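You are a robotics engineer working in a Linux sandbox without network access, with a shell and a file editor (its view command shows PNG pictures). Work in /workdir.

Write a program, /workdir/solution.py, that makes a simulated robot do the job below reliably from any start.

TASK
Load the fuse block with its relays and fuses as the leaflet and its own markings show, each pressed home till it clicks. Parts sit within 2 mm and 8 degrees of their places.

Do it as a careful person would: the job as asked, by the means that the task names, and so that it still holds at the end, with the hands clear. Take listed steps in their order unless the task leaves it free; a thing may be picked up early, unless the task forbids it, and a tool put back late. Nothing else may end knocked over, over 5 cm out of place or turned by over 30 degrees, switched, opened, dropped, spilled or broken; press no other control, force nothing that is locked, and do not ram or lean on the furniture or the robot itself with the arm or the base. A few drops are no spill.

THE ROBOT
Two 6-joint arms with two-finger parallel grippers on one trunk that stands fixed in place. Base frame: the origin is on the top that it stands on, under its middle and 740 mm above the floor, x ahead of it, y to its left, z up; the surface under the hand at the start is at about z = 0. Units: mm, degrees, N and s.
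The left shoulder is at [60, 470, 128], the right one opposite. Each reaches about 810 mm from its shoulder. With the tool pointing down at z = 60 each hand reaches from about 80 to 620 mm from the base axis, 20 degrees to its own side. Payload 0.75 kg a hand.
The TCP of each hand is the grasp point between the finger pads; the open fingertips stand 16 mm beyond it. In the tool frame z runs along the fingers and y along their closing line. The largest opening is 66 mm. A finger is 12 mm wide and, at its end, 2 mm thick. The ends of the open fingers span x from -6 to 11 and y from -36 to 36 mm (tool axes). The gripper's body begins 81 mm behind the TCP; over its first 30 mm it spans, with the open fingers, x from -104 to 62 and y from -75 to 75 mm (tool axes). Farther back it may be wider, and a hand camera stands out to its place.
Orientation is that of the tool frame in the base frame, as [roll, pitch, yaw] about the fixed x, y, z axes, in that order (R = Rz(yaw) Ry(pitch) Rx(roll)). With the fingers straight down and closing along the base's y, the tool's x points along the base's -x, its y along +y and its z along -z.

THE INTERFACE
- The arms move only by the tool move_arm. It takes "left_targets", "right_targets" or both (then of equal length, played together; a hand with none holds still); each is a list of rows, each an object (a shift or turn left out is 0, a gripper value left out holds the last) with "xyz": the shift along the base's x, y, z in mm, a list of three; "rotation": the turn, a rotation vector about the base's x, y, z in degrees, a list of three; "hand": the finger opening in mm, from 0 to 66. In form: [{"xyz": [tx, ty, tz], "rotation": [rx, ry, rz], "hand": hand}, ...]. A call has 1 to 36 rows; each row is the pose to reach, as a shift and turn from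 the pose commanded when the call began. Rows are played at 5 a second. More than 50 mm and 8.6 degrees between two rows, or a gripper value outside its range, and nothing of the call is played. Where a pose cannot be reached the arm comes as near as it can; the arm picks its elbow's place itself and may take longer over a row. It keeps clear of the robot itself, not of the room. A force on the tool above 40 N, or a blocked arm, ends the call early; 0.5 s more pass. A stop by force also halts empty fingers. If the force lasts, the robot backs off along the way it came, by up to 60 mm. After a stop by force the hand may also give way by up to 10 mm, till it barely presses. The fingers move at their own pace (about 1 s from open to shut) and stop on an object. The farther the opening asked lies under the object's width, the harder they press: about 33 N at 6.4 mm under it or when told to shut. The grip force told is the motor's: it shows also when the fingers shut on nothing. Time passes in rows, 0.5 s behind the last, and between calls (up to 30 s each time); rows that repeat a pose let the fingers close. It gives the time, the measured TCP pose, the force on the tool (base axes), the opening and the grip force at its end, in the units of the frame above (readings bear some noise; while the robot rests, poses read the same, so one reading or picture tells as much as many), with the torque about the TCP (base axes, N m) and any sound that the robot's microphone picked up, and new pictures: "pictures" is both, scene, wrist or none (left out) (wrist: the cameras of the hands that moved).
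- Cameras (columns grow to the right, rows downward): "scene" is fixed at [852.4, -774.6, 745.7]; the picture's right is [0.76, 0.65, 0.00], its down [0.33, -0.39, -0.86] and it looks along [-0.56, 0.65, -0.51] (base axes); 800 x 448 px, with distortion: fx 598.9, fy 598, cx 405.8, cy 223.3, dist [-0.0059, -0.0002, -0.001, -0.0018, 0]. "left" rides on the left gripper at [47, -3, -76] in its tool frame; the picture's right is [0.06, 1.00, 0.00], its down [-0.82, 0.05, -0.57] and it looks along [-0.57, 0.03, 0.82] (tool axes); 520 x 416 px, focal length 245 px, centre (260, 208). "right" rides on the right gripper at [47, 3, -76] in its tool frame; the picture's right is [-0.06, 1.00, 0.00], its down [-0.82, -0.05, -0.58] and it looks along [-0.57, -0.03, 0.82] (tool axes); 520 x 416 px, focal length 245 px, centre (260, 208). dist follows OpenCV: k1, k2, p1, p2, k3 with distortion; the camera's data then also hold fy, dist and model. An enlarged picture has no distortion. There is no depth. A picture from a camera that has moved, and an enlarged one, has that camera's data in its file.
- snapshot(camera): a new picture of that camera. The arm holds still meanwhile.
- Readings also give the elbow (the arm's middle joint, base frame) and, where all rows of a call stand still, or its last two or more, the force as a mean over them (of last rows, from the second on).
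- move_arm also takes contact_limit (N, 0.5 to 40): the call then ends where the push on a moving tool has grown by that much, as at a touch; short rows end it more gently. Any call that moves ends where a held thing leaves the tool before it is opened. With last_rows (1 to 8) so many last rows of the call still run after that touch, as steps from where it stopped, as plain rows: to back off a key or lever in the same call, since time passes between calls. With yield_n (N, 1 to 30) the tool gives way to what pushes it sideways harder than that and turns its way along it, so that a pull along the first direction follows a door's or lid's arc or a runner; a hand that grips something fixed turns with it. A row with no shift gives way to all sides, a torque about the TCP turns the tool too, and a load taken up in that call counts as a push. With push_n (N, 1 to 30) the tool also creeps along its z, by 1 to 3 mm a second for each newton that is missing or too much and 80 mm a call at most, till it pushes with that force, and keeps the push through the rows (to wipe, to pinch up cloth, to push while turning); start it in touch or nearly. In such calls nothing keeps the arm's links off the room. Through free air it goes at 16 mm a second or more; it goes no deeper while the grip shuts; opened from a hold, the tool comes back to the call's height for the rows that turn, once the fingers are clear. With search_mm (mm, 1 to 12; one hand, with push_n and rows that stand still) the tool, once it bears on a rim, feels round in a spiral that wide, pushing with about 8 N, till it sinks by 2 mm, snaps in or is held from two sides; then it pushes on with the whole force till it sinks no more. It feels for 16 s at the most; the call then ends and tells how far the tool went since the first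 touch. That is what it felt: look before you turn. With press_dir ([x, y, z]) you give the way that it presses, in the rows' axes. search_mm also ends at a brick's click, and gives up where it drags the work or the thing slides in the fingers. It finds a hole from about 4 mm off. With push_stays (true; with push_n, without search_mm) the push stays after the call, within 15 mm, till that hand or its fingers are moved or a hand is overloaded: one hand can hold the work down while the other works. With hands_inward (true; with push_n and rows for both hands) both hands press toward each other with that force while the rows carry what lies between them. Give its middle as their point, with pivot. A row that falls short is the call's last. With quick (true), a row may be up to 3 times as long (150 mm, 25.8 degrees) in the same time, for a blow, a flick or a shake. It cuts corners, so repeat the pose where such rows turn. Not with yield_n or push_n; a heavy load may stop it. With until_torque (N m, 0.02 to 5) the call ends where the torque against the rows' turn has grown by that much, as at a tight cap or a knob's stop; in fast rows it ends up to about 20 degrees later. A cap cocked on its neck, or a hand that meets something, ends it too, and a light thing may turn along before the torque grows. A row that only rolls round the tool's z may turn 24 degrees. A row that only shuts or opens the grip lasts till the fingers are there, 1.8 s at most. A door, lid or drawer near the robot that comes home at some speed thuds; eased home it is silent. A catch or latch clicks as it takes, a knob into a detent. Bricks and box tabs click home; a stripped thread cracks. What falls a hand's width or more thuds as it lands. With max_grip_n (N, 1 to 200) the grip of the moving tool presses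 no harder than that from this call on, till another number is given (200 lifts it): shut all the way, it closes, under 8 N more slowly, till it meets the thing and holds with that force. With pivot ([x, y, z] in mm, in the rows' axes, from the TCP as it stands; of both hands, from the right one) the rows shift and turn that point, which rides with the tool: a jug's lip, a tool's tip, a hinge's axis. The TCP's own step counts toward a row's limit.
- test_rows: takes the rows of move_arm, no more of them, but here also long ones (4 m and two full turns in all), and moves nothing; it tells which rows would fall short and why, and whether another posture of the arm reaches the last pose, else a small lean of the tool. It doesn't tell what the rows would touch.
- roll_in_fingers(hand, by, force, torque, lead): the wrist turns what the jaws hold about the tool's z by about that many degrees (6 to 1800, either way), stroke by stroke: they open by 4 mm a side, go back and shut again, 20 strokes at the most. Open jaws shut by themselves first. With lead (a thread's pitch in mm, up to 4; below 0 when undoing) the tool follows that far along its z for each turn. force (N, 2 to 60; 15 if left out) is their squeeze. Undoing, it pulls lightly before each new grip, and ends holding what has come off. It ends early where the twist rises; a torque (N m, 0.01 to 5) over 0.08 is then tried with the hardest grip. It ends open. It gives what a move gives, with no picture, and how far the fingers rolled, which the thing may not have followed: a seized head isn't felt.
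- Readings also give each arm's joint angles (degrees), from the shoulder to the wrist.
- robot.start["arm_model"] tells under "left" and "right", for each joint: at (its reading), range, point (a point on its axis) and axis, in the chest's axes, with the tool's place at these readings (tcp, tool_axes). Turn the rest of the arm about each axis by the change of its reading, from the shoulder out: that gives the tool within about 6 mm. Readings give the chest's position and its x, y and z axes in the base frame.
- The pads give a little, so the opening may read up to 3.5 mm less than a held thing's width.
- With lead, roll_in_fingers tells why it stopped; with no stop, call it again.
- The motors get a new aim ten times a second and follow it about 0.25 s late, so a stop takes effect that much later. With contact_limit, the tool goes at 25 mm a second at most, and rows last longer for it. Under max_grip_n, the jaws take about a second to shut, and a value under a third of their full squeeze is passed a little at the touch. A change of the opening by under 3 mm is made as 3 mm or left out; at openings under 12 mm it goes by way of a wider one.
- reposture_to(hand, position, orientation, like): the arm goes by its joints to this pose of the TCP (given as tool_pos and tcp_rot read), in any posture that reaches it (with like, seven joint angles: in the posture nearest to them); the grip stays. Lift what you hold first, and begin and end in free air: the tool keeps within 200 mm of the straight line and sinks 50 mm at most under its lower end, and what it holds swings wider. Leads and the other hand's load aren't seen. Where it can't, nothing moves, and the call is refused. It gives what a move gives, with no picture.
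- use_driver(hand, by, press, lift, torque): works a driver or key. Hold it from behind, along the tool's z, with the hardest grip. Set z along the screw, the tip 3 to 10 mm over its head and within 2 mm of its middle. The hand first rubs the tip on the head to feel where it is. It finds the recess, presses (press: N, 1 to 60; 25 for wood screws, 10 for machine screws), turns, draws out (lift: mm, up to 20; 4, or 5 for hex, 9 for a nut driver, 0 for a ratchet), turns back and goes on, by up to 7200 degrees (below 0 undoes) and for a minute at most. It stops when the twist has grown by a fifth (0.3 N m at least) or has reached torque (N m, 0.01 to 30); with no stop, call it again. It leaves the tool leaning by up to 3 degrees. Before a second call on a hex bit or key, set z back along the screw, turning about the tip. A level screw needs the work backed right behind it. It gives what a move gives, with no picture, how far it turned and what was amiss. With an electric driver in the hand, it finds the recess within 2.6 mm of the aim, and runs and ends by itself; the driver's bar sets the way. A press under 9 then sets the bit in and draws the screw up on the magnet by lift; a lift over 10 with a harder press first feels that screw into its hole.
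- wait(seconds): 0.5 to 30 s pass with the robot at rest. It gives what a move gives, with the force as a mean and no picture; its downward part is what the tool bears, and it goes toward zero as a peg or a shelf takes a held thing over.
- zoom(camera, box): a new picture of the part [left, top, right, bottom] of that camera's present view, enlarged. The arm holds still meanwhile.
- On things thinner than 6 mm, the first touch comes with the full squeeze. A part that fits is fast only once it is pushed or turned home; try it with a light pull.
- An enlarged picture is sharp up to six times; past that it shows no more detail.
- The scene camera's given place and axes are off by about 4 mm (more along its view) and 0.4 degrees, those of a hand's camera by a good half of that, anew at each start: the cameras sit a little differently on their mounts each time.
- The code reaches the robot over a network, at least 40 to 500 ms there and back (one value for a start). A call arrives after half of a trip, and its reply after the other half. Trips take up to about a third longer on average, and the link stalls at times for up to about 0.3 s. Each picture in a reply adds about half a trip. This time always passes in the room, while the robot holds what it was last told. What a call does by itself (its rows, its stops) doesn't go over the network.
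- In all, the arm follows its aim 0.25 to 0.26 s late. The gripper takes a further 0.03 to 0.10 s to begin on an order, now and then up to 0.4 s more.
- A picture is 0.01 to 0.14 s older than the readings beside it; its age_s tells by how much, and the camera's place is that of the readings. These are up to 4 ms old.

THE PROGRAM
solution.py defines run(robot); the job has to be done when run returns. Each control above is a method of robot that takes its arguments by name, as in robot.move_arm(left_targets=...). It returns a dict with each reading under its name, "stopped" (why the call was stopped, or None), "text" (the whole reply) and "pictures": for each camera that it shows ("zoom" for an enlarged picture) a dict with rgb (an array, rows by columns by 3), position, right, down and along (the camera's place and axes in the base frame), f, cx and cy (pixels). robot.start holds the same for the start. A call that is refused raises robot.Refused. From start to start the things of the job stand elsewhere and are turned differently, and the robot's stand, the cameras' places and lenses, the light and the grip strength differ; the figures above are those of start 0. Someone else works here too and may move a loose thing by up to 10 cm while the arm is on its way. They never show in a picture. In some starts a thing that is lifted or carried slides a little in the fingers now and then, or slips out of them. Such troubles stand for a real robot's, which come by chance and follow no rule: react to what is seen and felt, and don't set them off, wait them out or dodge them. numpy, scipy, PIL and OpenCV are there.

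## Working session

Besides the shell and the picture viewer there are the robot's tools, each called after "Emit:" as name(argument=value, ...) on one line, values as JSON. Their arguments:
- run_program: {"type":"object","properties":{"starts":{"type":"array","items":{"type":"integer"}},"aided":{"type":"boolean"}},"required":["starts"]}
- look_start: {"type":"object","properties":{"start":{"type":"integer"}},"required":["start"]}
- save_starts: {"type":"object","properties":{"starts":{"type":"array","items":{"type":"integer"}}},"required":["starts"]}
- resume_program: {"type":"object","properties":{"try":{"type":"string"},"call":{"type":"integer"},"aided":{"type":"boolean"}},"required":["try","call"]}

Start 0 reads:
t: 0.0
left_tool_pos: [336.0, 112.2, 225.9]
left_tcp_rot: [179.4, -0.3, 179.9]
left_ft_force: [0.2, 0.0, 0.5]
left_moment: [0.01, -0.02, 0.01]
left_finger_gap: 66.0
left_grasp_force: 0.2
left_joint angles: [52.4, 19.5, 0.0, 63.9, -0.1, 97.3, 52.2]
left_elbow: [155.0, 346.0, 390.9]
right_tool_pos: [321.7, -150.1, 246.7]
right_tcp_rot: [-179.4, -0.4, 179.9]
right_ft_force: [-0.4, 0.2, 1.3]
right_moment: [-0.02, 0.01, -0.01]
right_finger_gap: 66.0
right_grasp_force: 0.0
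right_joint angles: [50.7, 11.4, 0.0, 71.7, 0.0, 97.6, 50.8]
right_elbow: [134.9, -379.2, 410.1]
chest position: [-0.0, 0.1, 128.0]
chest axes: [[1.0, -0.0001, 0.0], [0.0001, 1.0, 0.0], [0.0, 0.0, 1.0]]
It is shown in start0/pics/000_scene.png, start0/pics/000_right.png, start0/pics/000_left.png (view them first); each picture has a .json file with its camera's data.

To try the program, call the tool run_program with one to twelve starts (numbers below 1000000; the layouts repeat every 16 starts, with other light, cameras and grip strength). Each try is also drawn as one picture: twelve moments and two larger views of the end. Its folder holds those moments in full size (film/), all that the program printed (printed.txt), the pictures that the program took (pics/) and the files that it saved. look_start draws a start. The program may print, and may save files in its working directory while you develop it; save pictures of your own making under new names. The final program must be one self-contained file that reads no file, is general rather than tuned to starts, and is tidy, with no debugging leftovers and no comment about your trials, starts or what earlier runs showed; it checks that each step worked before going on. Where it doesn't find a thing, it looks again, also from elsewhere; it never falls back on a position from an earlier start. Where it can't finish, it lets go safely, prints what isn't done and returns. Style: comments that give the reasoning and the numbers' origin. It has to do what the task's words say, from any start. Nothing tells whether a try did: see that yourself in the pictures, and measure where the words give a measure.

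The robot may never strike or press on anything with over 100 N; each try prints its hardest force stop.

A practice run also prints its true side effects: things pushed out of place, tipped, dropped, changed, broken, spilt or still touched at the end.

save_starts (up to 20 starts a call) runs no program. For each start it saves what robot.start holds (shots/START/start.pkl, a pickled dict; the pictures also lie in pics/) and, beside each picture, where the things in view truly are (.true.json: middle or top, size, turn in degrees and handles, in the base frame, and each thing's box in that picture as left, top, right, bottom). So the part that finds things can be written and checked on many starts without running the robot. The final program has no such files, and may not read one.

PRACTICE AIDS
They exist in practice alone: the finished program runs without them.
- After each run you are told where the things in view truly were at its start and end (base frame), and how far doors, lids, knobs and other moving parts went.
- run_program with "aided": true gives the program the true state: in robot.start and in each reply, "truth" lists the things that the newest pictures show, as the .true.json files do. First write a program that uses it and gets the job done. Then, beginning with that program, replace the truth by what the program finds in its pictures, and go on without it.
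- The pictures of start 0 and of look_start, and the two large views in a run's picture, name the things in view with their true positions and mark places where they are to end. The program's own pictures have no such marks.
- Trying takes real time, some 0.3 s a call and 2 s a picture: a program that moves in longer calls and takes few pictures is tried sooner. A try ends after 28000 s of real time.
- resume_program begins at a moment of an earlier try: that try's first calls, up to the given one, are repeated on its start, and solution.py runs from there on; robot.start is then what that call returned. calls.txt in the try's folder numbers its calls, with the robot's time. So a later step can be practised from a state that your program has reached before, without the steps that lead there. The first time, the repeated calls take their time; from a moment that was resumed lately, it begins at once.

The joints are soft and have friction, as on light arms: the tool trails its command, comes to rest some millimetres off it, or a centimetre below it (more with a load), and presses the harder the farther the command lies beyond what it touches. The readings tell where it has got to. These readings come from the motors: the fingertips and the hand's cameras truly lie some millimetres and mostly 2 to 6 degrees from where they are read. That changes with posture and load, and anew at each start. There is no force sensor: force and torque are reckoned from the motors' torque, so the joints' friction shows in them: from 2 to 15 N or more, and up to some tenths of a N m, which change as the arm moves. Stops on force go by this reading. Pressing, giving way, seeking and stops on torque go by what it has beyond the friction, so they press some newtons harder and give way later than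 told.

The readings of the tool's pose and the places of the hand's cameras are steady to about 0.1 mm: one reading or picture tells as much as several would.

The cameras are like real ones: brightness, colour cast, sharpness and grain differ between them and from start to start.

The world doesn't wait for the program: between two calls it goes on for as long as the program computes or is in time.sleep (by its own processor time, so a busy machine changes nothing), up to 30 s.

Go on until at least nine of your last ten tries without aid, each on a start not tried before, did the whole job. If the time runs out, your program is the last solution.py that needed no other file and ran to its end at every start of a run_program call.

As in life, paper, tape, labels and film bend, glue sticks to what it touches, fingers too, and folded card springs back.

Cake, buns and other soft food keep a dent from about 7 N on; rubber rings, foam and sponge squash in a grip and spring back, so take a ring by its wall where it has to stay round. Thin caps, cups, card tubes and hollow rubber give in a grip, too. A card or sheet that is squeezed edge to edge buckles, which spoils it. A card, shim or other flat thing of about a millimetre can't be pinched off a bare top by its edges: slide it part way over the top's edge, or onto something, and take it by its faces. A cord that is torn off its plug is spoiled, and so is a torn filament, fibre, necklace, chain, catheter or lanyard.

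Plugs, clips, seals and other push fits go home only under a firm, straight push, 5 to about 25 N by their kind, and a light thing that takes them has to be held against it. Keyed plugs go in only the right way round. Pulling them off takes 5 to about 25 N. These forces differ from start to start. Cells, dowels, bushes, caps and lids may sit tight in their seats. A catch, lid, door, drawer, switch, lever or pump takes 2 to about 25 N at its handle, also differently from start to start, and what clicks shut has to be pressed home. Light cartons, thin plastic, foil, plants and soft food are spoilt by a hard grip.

```bash
cd /workdir; ls -laR . | head -50; cat start0/pics/*.json; nproc; free -g
```

```text
.:
total 16
drwxr-xr-x  4 agent agent 4096 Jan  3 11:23 .
drwxr-xr-x 22 root  root  4096 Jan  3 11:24 ..
drwxr-xr-x  2 agent agent 4096 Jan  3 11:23 pics
drwxr-xr-x  3 agent agent 4096 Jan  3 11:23 start0

./pics:
total 8
drwxr-xr-x 2 agent agent 4096 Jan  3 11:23 .
drwxr-xr-x 4 agent agent 4096 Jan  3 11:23 ..

./start0:
total 12
drwxr-xr-x 3 agent agent 4096 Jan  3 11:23 .
drwxr-xr-x 4 agent agent 4096 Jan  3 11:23 ..
drwxr-xr-x 2 agent agent 4096 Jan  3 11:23 pics

./start0/pics:
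total 1028
drwxr-xr-x 2 agent agent   4096 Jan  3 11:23 .
drwxr-xr-x 3 agent agent   4096 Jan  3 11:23 ..
-rw-r--r-- 1 agent agent    194 Jan  1  1970 000_left.json
-rw-r--r-- 1 agent agent 248872 Jan  1  1970 000_left.png
-rw-r--r-- 1 agent agent    196 Jan  1  1970 000_right.json
-rw-r--r-- 1 agent agent 256286 Jan  1  1970 000_right.png
-rw-r--r-- 1 agent agent    275 Jan  1  1970 000_scene.json
-rw-r--r-- 1 agent agent 523866 Jan  1  1970 000_scene.png
{"position": [290.3, 109.8, 302.0], "right": [-0.0585, 0.9982, 0.0126], "down": [0.8199, 0.0409, 0.571], "along": [0.5695, 0.0438, -0.8209], "f": 245.0, "cx": 260.0, "cy": 208.0, "age_s": 0.037}{"position": [275.0, -147.8, 322.9], "right": [0.061, 0.9981, -0.0089], "down": [0.8206, -0.0451, 0.5697], "along": [0.5682, -0.042, -0.8218], "f": 245.0, "cx": 260.0, "cy": 208.0, "age_s": 0.042}{"position": [852.4, -774.6, 745.7], "right": [0.7612, 0.6485, 0.0], "down": [0.3329, -0.3907, -0.8582], "along": [-0.5565, 0.6533, -0.5133], "f": 598.9, "cx": 405.8, "cy": 223.3, "fy": 598.0, "dist": [-0.0059, -0.0002, -0.001, -0.0018, 0], "model": "radial", "age_s": 0.122}2
               total        used        free      shared  buff/cache   available
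Mem:               3           0           3           0           0           3
Swap:              0           0           0
```

View /workdir/start0/pics/000_scene.png

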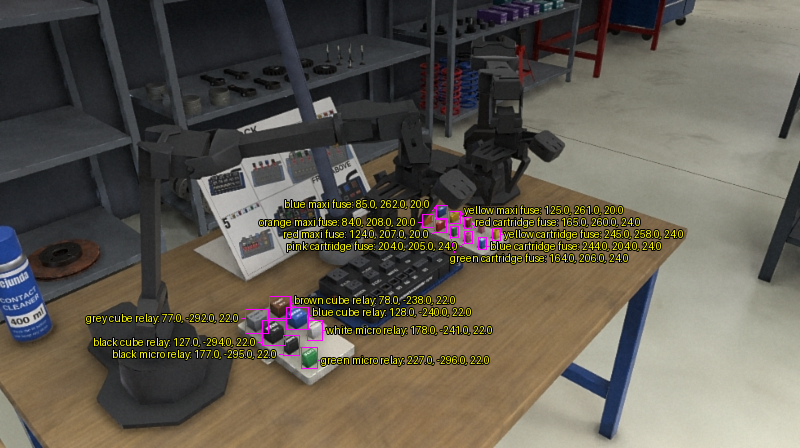

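View /workdir/start0/pics/000_right.png

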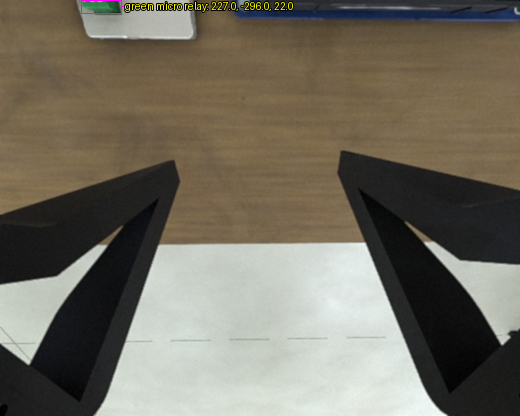

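View /workdir/start0/pics/000_left.png

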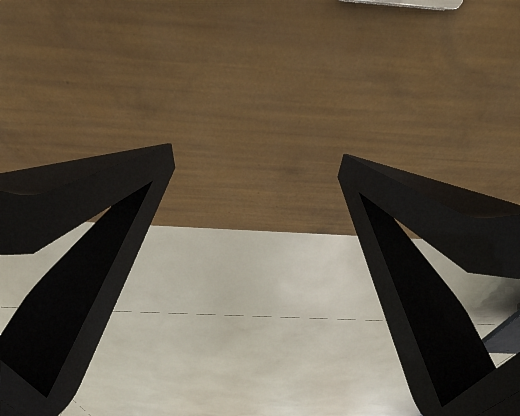

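Emit:
save_starts(starts=[0,1,2,3,4,5,6,7,8,9,10,11,12,13,14,15])

```text
shots/0: start.pkl, pics/000_scene.true.json, pics/000_right.true.json, pics/000_left.true.json
shots/1: start.pkl, pics/000_scene.true.json, pics/000_right.true.json, pics/000_left.true.json
shots/2: start.pkl, pics/000_scene.true.json, pics/000_right.true.json, pics/000_left.true.json
shots/3: start.pkl, pics/000_scene.true.json, pics/000_right.true.json, pics/000_left.true.json
shots/4: start.pkl, pics/000_scene.true.json, pics/000_right.true.json, pics/000_left.true.json
shots/5: start.pkl, pics/000_scene.true.json, pics/000_right.true.json, pics/000_left.true.json
shots/6: start.pkl, pics/000_scene.true.json, pics/000_right.true.json, pics/000_left.true.json
shots/7: start.pkl, pics/000_scene.true.json, pics/000_right.true.json, pics/000_left.true.json
shots/8: start.pkl, pics/000_scene.true.json, pics/000_right.true.json, pics/000_left.true.json
shots/9: start.pkl, pics/000_scene.true.json, pics/000_right.true.json, pics/000_left.true.json
shots/10: start.pkl, pics/000_scene.true.json, pics/000_right.true.json, pics/000_left.true.json
shots/11: start.pkl, pics/000_scene.true.json, pics/000_right.true.json, pics/000_left.true.json
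shots/12: start.pkl, pics/000_scene.true.json, pics/000_right.true.json, pics/000_left.true.json
shots/13: start.pkl, pics/000_scene.true.json, pics/000_right.true.json, pics/000_left.true.json
shots/14: start.pkl, pics/000_scene.true.json, pics/000_right.true.json, pics/000_left.true.json
shots/15: start.pkl, pics/000_scene.true.json, pics/000_right.true.json, pics/000_left.true.json
```

Emit:
look_start(start=1)

```text
t: 0.0
left_tool_pos: [355.8, 220.1, 225.7]
left_tcp_rot: [179.5, -0.5, -180.0]
left_ft_force: [0.7, -0.7, 0.4]
left_moment: [0.01, -0.01, -0.03]
left_finger_gap: 66.0
left_grasp_force: 0.1
left_joint angles: [40.2, 5.9, 0.0, 83.1, 0.0, 91.7, 40.1]
left_elbow: [129.1, 412.1, 420.0]
right_tool_pos: [279.8, -76.7, 255.2]
right_tcp_rot: [-179.1, -0.5, -180.0]
right_ft_force: [0.0, 0.4, -0.5]
right_moment: [-0.01, 0.01, 0.01]
right_finger_gap: 66.0
right_grasp_force: 0.1
right_joint angles: [60.8, 20.7, 0.0, 56.4, 0.0, 104.0, 60.7]
right_elbow: [138.9, -329.0, 388.2]
chest position: [0.0, 0.0, 127.8]
chest axes: [[1.0, 0.0004, 0.0], [-0.0004, 1.0, 0.0], [0.0, 0.0, 1.0]]
pictures: runs/002_start1/pics/000_scene.png, runs/002_start1/pics/000_right.png, runs/002_start1/pics/000_left.png
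```

```bash
cd /workdir; ls -R shots/0; cat shots/0/pics/000_scene.true.json; python3 -c "
import pickle
d=pickle.load(open('shots/0/start.pkl','rb'))
for k,v in d.items():
    if k=='pictures':
        for c,p in v.items(): print(c,{a:(b if a!='rgb' else b.shape) for a,b in p.items()})
    else: print(k,repr(v))
"; python3 -c "import cv2,scipy,numpy,PIL,sys;print(cv2.__version__,scipy.__version__,numpy.__version__,PIL.__version__,sys.version)"; pip list 2>/dev/null
```

```text
shots/0:
pics
start.pkl

shots/0/pics:
000_left.json
000_left.png
000_left.true.json
000_right.json
000_right.png
000_right.true.json
000_scene.json
000_scene.png
000_scene.true.json
{"time_s": 0.0, "things": [{"name": "black cube relay", "centre": [127.0, -294.0, 22.0], "size": [28.0, 28.0, 37.0], "yaw": 89.0, "tilt": 0, "foot_top_z": [3.0, 40.0], "box": [262, 320, 285, 345]}, {"name": "grey cube relay", "centre": [77.0, -292.0, 22.0], "size": [28.0, 28.0, 37.0], "yaw": 89.0, "tilt": 0, "foot_top_z": [3.0, 40.0], "box": [245, 309, 268, 333]}, {"name": "blue cube relay", "centre": [128.0, -240.0, 22.0], "size": [28.0, 28.0, 37.0], "yaw": 89.0, "tilt": 0, "foot_top_z": [3.0, 40.0], "box": [286, 307, 308, 329]}, {"name": "brown cube relay", "centre": [78.0, -238.0, 22.0], "size": [28.0, 28.0, 37.0], "yaw": 89.0, "tilt": 0, "foot_top_z": [3.0, 40.0], "box": [269, 296, 290, 318]}, {"name": "white micro relay", "centre": [178.0, -241.0, 22.0], "size": [23.0, 16.0, 37.0], "yaw": 89.0, "tilt": 0, "foot_top_z": [3.0, 40.0], "box": [307, 320, 322, 340]}, {"name": "green micro relay", "centre": [227.0, -296.0, 22.0], "size": [23.0, 16.0, 37.0], "yaw": 89.0, "tilt": 0, "foot_top_z": [3.0, 40.0], "box": [301, 347, 317, 368]}, {"name": "black micro relay", "centre": [177.0, -295.0, 22.0], "size": [23.0, 16.0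, 37.0], "yaw": 89.0, "tilt": 0, "foot_top_z": [3.0, 40.0], "box": [283, 335, 299, 355]}, {"name": "red maxi fuse", "centre": [124.0, 207.0, 20.0], "size": [29.0, 9.0, 33.0], "yaw": 89.0, "tilt": 0, "foot_top_z": [3.0, 36.0], "box": [435, 219, 446, 232]}, {"name": "orange maxi fuse", "centre": [84.0, 208.0, 20.0], "size": [29.0, 9.0, 33.0], "yaw": 89.0, "tilt": 0, "foot_top_z": [3.0, 36.0], "box": [422, 214, 433, 227]}, {"name": "yellow maxi fuse", "centre": [125.0, 261.0, 20.0], "size": [29.0, 9.0, 33.0], "yaw": 89.0, "tilt": 0, "foot_top_z": [3.0, 36.0], "box": [449, 211, 460, 223]}, {"name": "blue maxi fuse", "centre": [85.0, 262.0, 20.0], "size": [29.0, 9.0, 33.0], "yaw": 89.0, "tilt": 0, "foot_top_z": [3.0, 36.0], "box": [436, 205, 447, 218]}, {"name": "pink cartridge fuse", "centre": [204.0, 205.0, 24.0], "size": [14.0, 12.0, 27.0], "yaw": 89.0, "tilt": 0, "foot_top_z": [10.0, 37.0], "box": [464, 231, 472, 243]}, {"name": "green cartridge fuse", "centre": [164.0, 206.0, 24.0], "size": [14.0, 12.0, 27.0], "yaw": 89.0, "tilt": 0, "foot_top_z": [10.0, 37.0], "box": [450, 226, 458, 237]}, {"name": "blue cartridge fuse", "centre": [244.0, 204.0, 24.0], "size": [14.0, 12.0, 27.0], "yaw": 89.0, "tilt": 0, "foot_top_z": [10.0, 37.0], "box": [478, 237, 486, 249]}, {"name": "red cartridge fuse", "centre": [165.0, 260.0, 24.0], "size": [14.0, 12.0, 27.0], "yaw": 89.0, "tilt": 0, "foot_top_z": [10.0, 37.0], "box": [464, 217, 471, 228]}, {"name": "yellow cartridge fuse", "centre": [245.0, 258.0, 24.0], "size": [14.0, 12.0, 27.0], "yaw": 89.0, "tilt": 0, "foot_top_z": [10.0, 37.0], "box": [492, 228, 500, 240]}]}stopped None
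text 't: 0.0\nleft_tool_pos: [336.0, 112.2, 225.9]\nleft_tcp_rot: [179.4, -0.3, 179.9]\nleft_ft_force: [0.2, 0.0, 0.5]\nleft_moment: [0.01, -0.02, 0.01]\nleft_finger_gap: 66.0\nleft_grasp_force: 0.2\nleft_joint angles: [52.4, 19.5, 0.0, 63.9, -0.1, 97.3, 52.2]\nleft_elbow: [155.0, 346.0, 390.9]\nright_tool_pos: [321.7, -150.1, 246.7]\nright_tcp_rot: [-179.4, -0.4, 179.9]\nright_ft_force: [-0.4, 0.2, 1.3]\nright_moment: [-0.02, 0.01, -0.01]\nright_finger_gap: 66.0\nright_grasp_force: 0.0\nright_joint angles: [50.7, 11.4, 0.0, 71.7, 0.0, 97.6, 50.8]\nright_elbow: [134.9, -379.2, 410.1]\nchest position: [-0.0, 0.1, 128.0]\nchest axes: [[1.0, -0.0001, 0.0], [0.0001, 1.0, 0.0], [0.0, 0.0, 1.0]]'
t 0.0
left_tool_pos [336.0, 112.2, 225.9]
left_tcp_rot [179.4, -0.3, 179.9]
left_ft_force [0.2, 0.0, 0.5]
left_moment [0.01, -0.02, 0.01]
left_finger_gap 66.0
left_grasp_force 0.2
left_joint angles [52.4, 19.5, 0.0, 63.9, -0.1, 97.3, 52.2]
left_elbow [155.0, 346.0, 390.9]
right_tool_pos [321.7, -150.1, 246.7]
right_tcp_rot [-179.4, -0.4, 179.9]
right_ft_force [-0.4, 0.2, 1.3]
right_moment [-0.02, 0.01, -0.01]
right_finger_gap 66.0
right_grasp_force 0.0
right_joint angles [50.7, 11.4, 0.0, 71.7, 0.0, 97.6, 50.8]
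right_elbow [134.9, -379.2, 410.1]
chest position [-0.0, 0.1, 128.0]
chest axes [[1.0, -0.0001, 0.0], [0.0001, 1.0, 0.0], [0.0, 0.0, 1.0]]
scene {'position': array([ 852.4, -774.6,  745.7]), 'right': array([0.7612, 0.6485, 0.    ]), 'down': array([ 0.3329, -0.3907, -0.8582]), 'along': array([-0.5565,  0.6533, -0.5133]), 'f': 598.9, 'cx': 405.8, 'cy': 223.3, 'fy': 598.0, 'dist': array([-0.0059, -0.0002, -0.001 , -0.0018,  0.    ]), 'model': 'radial', 'age_s': 0.122, 'rgb': (448, 800, 3)}
right {'position': array([ 275. , -147.8,  322.9]), 'right': array([ 0.061 ,  0.9981, -0.0089]), 'down': array([ 0.8206, -0.0451,  0.5697]), 'along': array([ 0.5682, -0.042 , -0.8218]), 'f': 245.0, 'cx': 260.0, 'cy': 208.0, 'age_s': 0.042, 'rgb': (416, 520, 3)}
left {'position': array([290.3, 109.8, 302. ]), 'right': array([-0.0585,  0.9982,  0.0126]), 'down': array([0.8199, 0.0409, 0.571 ]), 'along': array([ 0.5695,  0.0438, -0.8209]), 'f': 245.0, 'cx': 260.0, 'cy': 208.0, 'age_s': 0.037, 'rgb': (416, 520, 3)}
arm_model {'left': {'at': [52.38, 19.46, 0.0, 63.95, -0.08, 97.26, 52.24], 'range': [[-175.0, 175.0], [-104.0, 70.0], [0.0, 0.0], [2.0, 178.0], [-175.0, 175.0], [-105.0, 126.0], [-175.0, 175.0]], 'point': [[60.0, 470.0, -48.0], [60.0, 470.0, 0.0], [60.0, 470.0, 0.0], [155.3, 346.4, 263.0], [276.6, 189.0, 286.0], [337.2, 110.3, 297.5], [336.6, 111.4, 192.7]], 'axis': [[0.0, 0.0, -1.0], [0.792, 0.6105, 0.0], [0.0, 0.0, 0.0], [0.792, 0.6105, 0.0], [-0.6064, 0.7868, -0.1147], [0.7919, 0.6106, 0.0014], [0.0061, -0.0102, 0.9999]], 'slides': [False, False, False, False, False, False, False], 'tcp': [336.1, 112.3, 97.7], 'tool_axes': [[-1.0, 0.0014, 0.0053], [0.0014, 0.9999, 0.0102], [-0.0053, 0.0102, -0.9999]]}, 'right': {'at': [50.75, 11.43, 0.0, 71.7, -0.04, 97.61, 50.78], 'range': [[-175.0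, 175.0], [-104.0, 70.0], [0.0, 0.0], [2.0, 178.0], [-175.0, 175.0], [-105.0, 126.0], [-175.0, 175.0]], 'point': [[60.0, -470.0, -48.0], [60.0, -470.0, 0.0], [60.0, -470.0, 0.0], [134.5, -378.8, 282.3], [260.2, -225.0, 306.2], [323.0, -148.1, 318.2], [322.2, -149.2, 213.4]], 'axis': [[0.0, 0.0, 1.0], [-0.7743, 0.6328, 0.0], [0.0, 0.0, 0.0], [-0.7743, 0.6328, 0.0], [0.6282, 0.7688, 0.1196], [-0.7743, 0.6328, -0.0007], [-0.0076, -0.0104, -0.9999]], 'slides': [False, False, False, False, False, False, False], 'tcp': [321.6, -150.2, 118.5], 'tool_axes': [[-1.0, 0.0014, 0.0068], [0.0014, 0.9999, -0.0104], [-0.0068, -0.0104, -0.9999]]}}
4.12.0 1.16.1 2.3.5 12.3.0 3.13.15 (main, Aug  5 2026, 12:25:43) [GCC 15.3.0]
```

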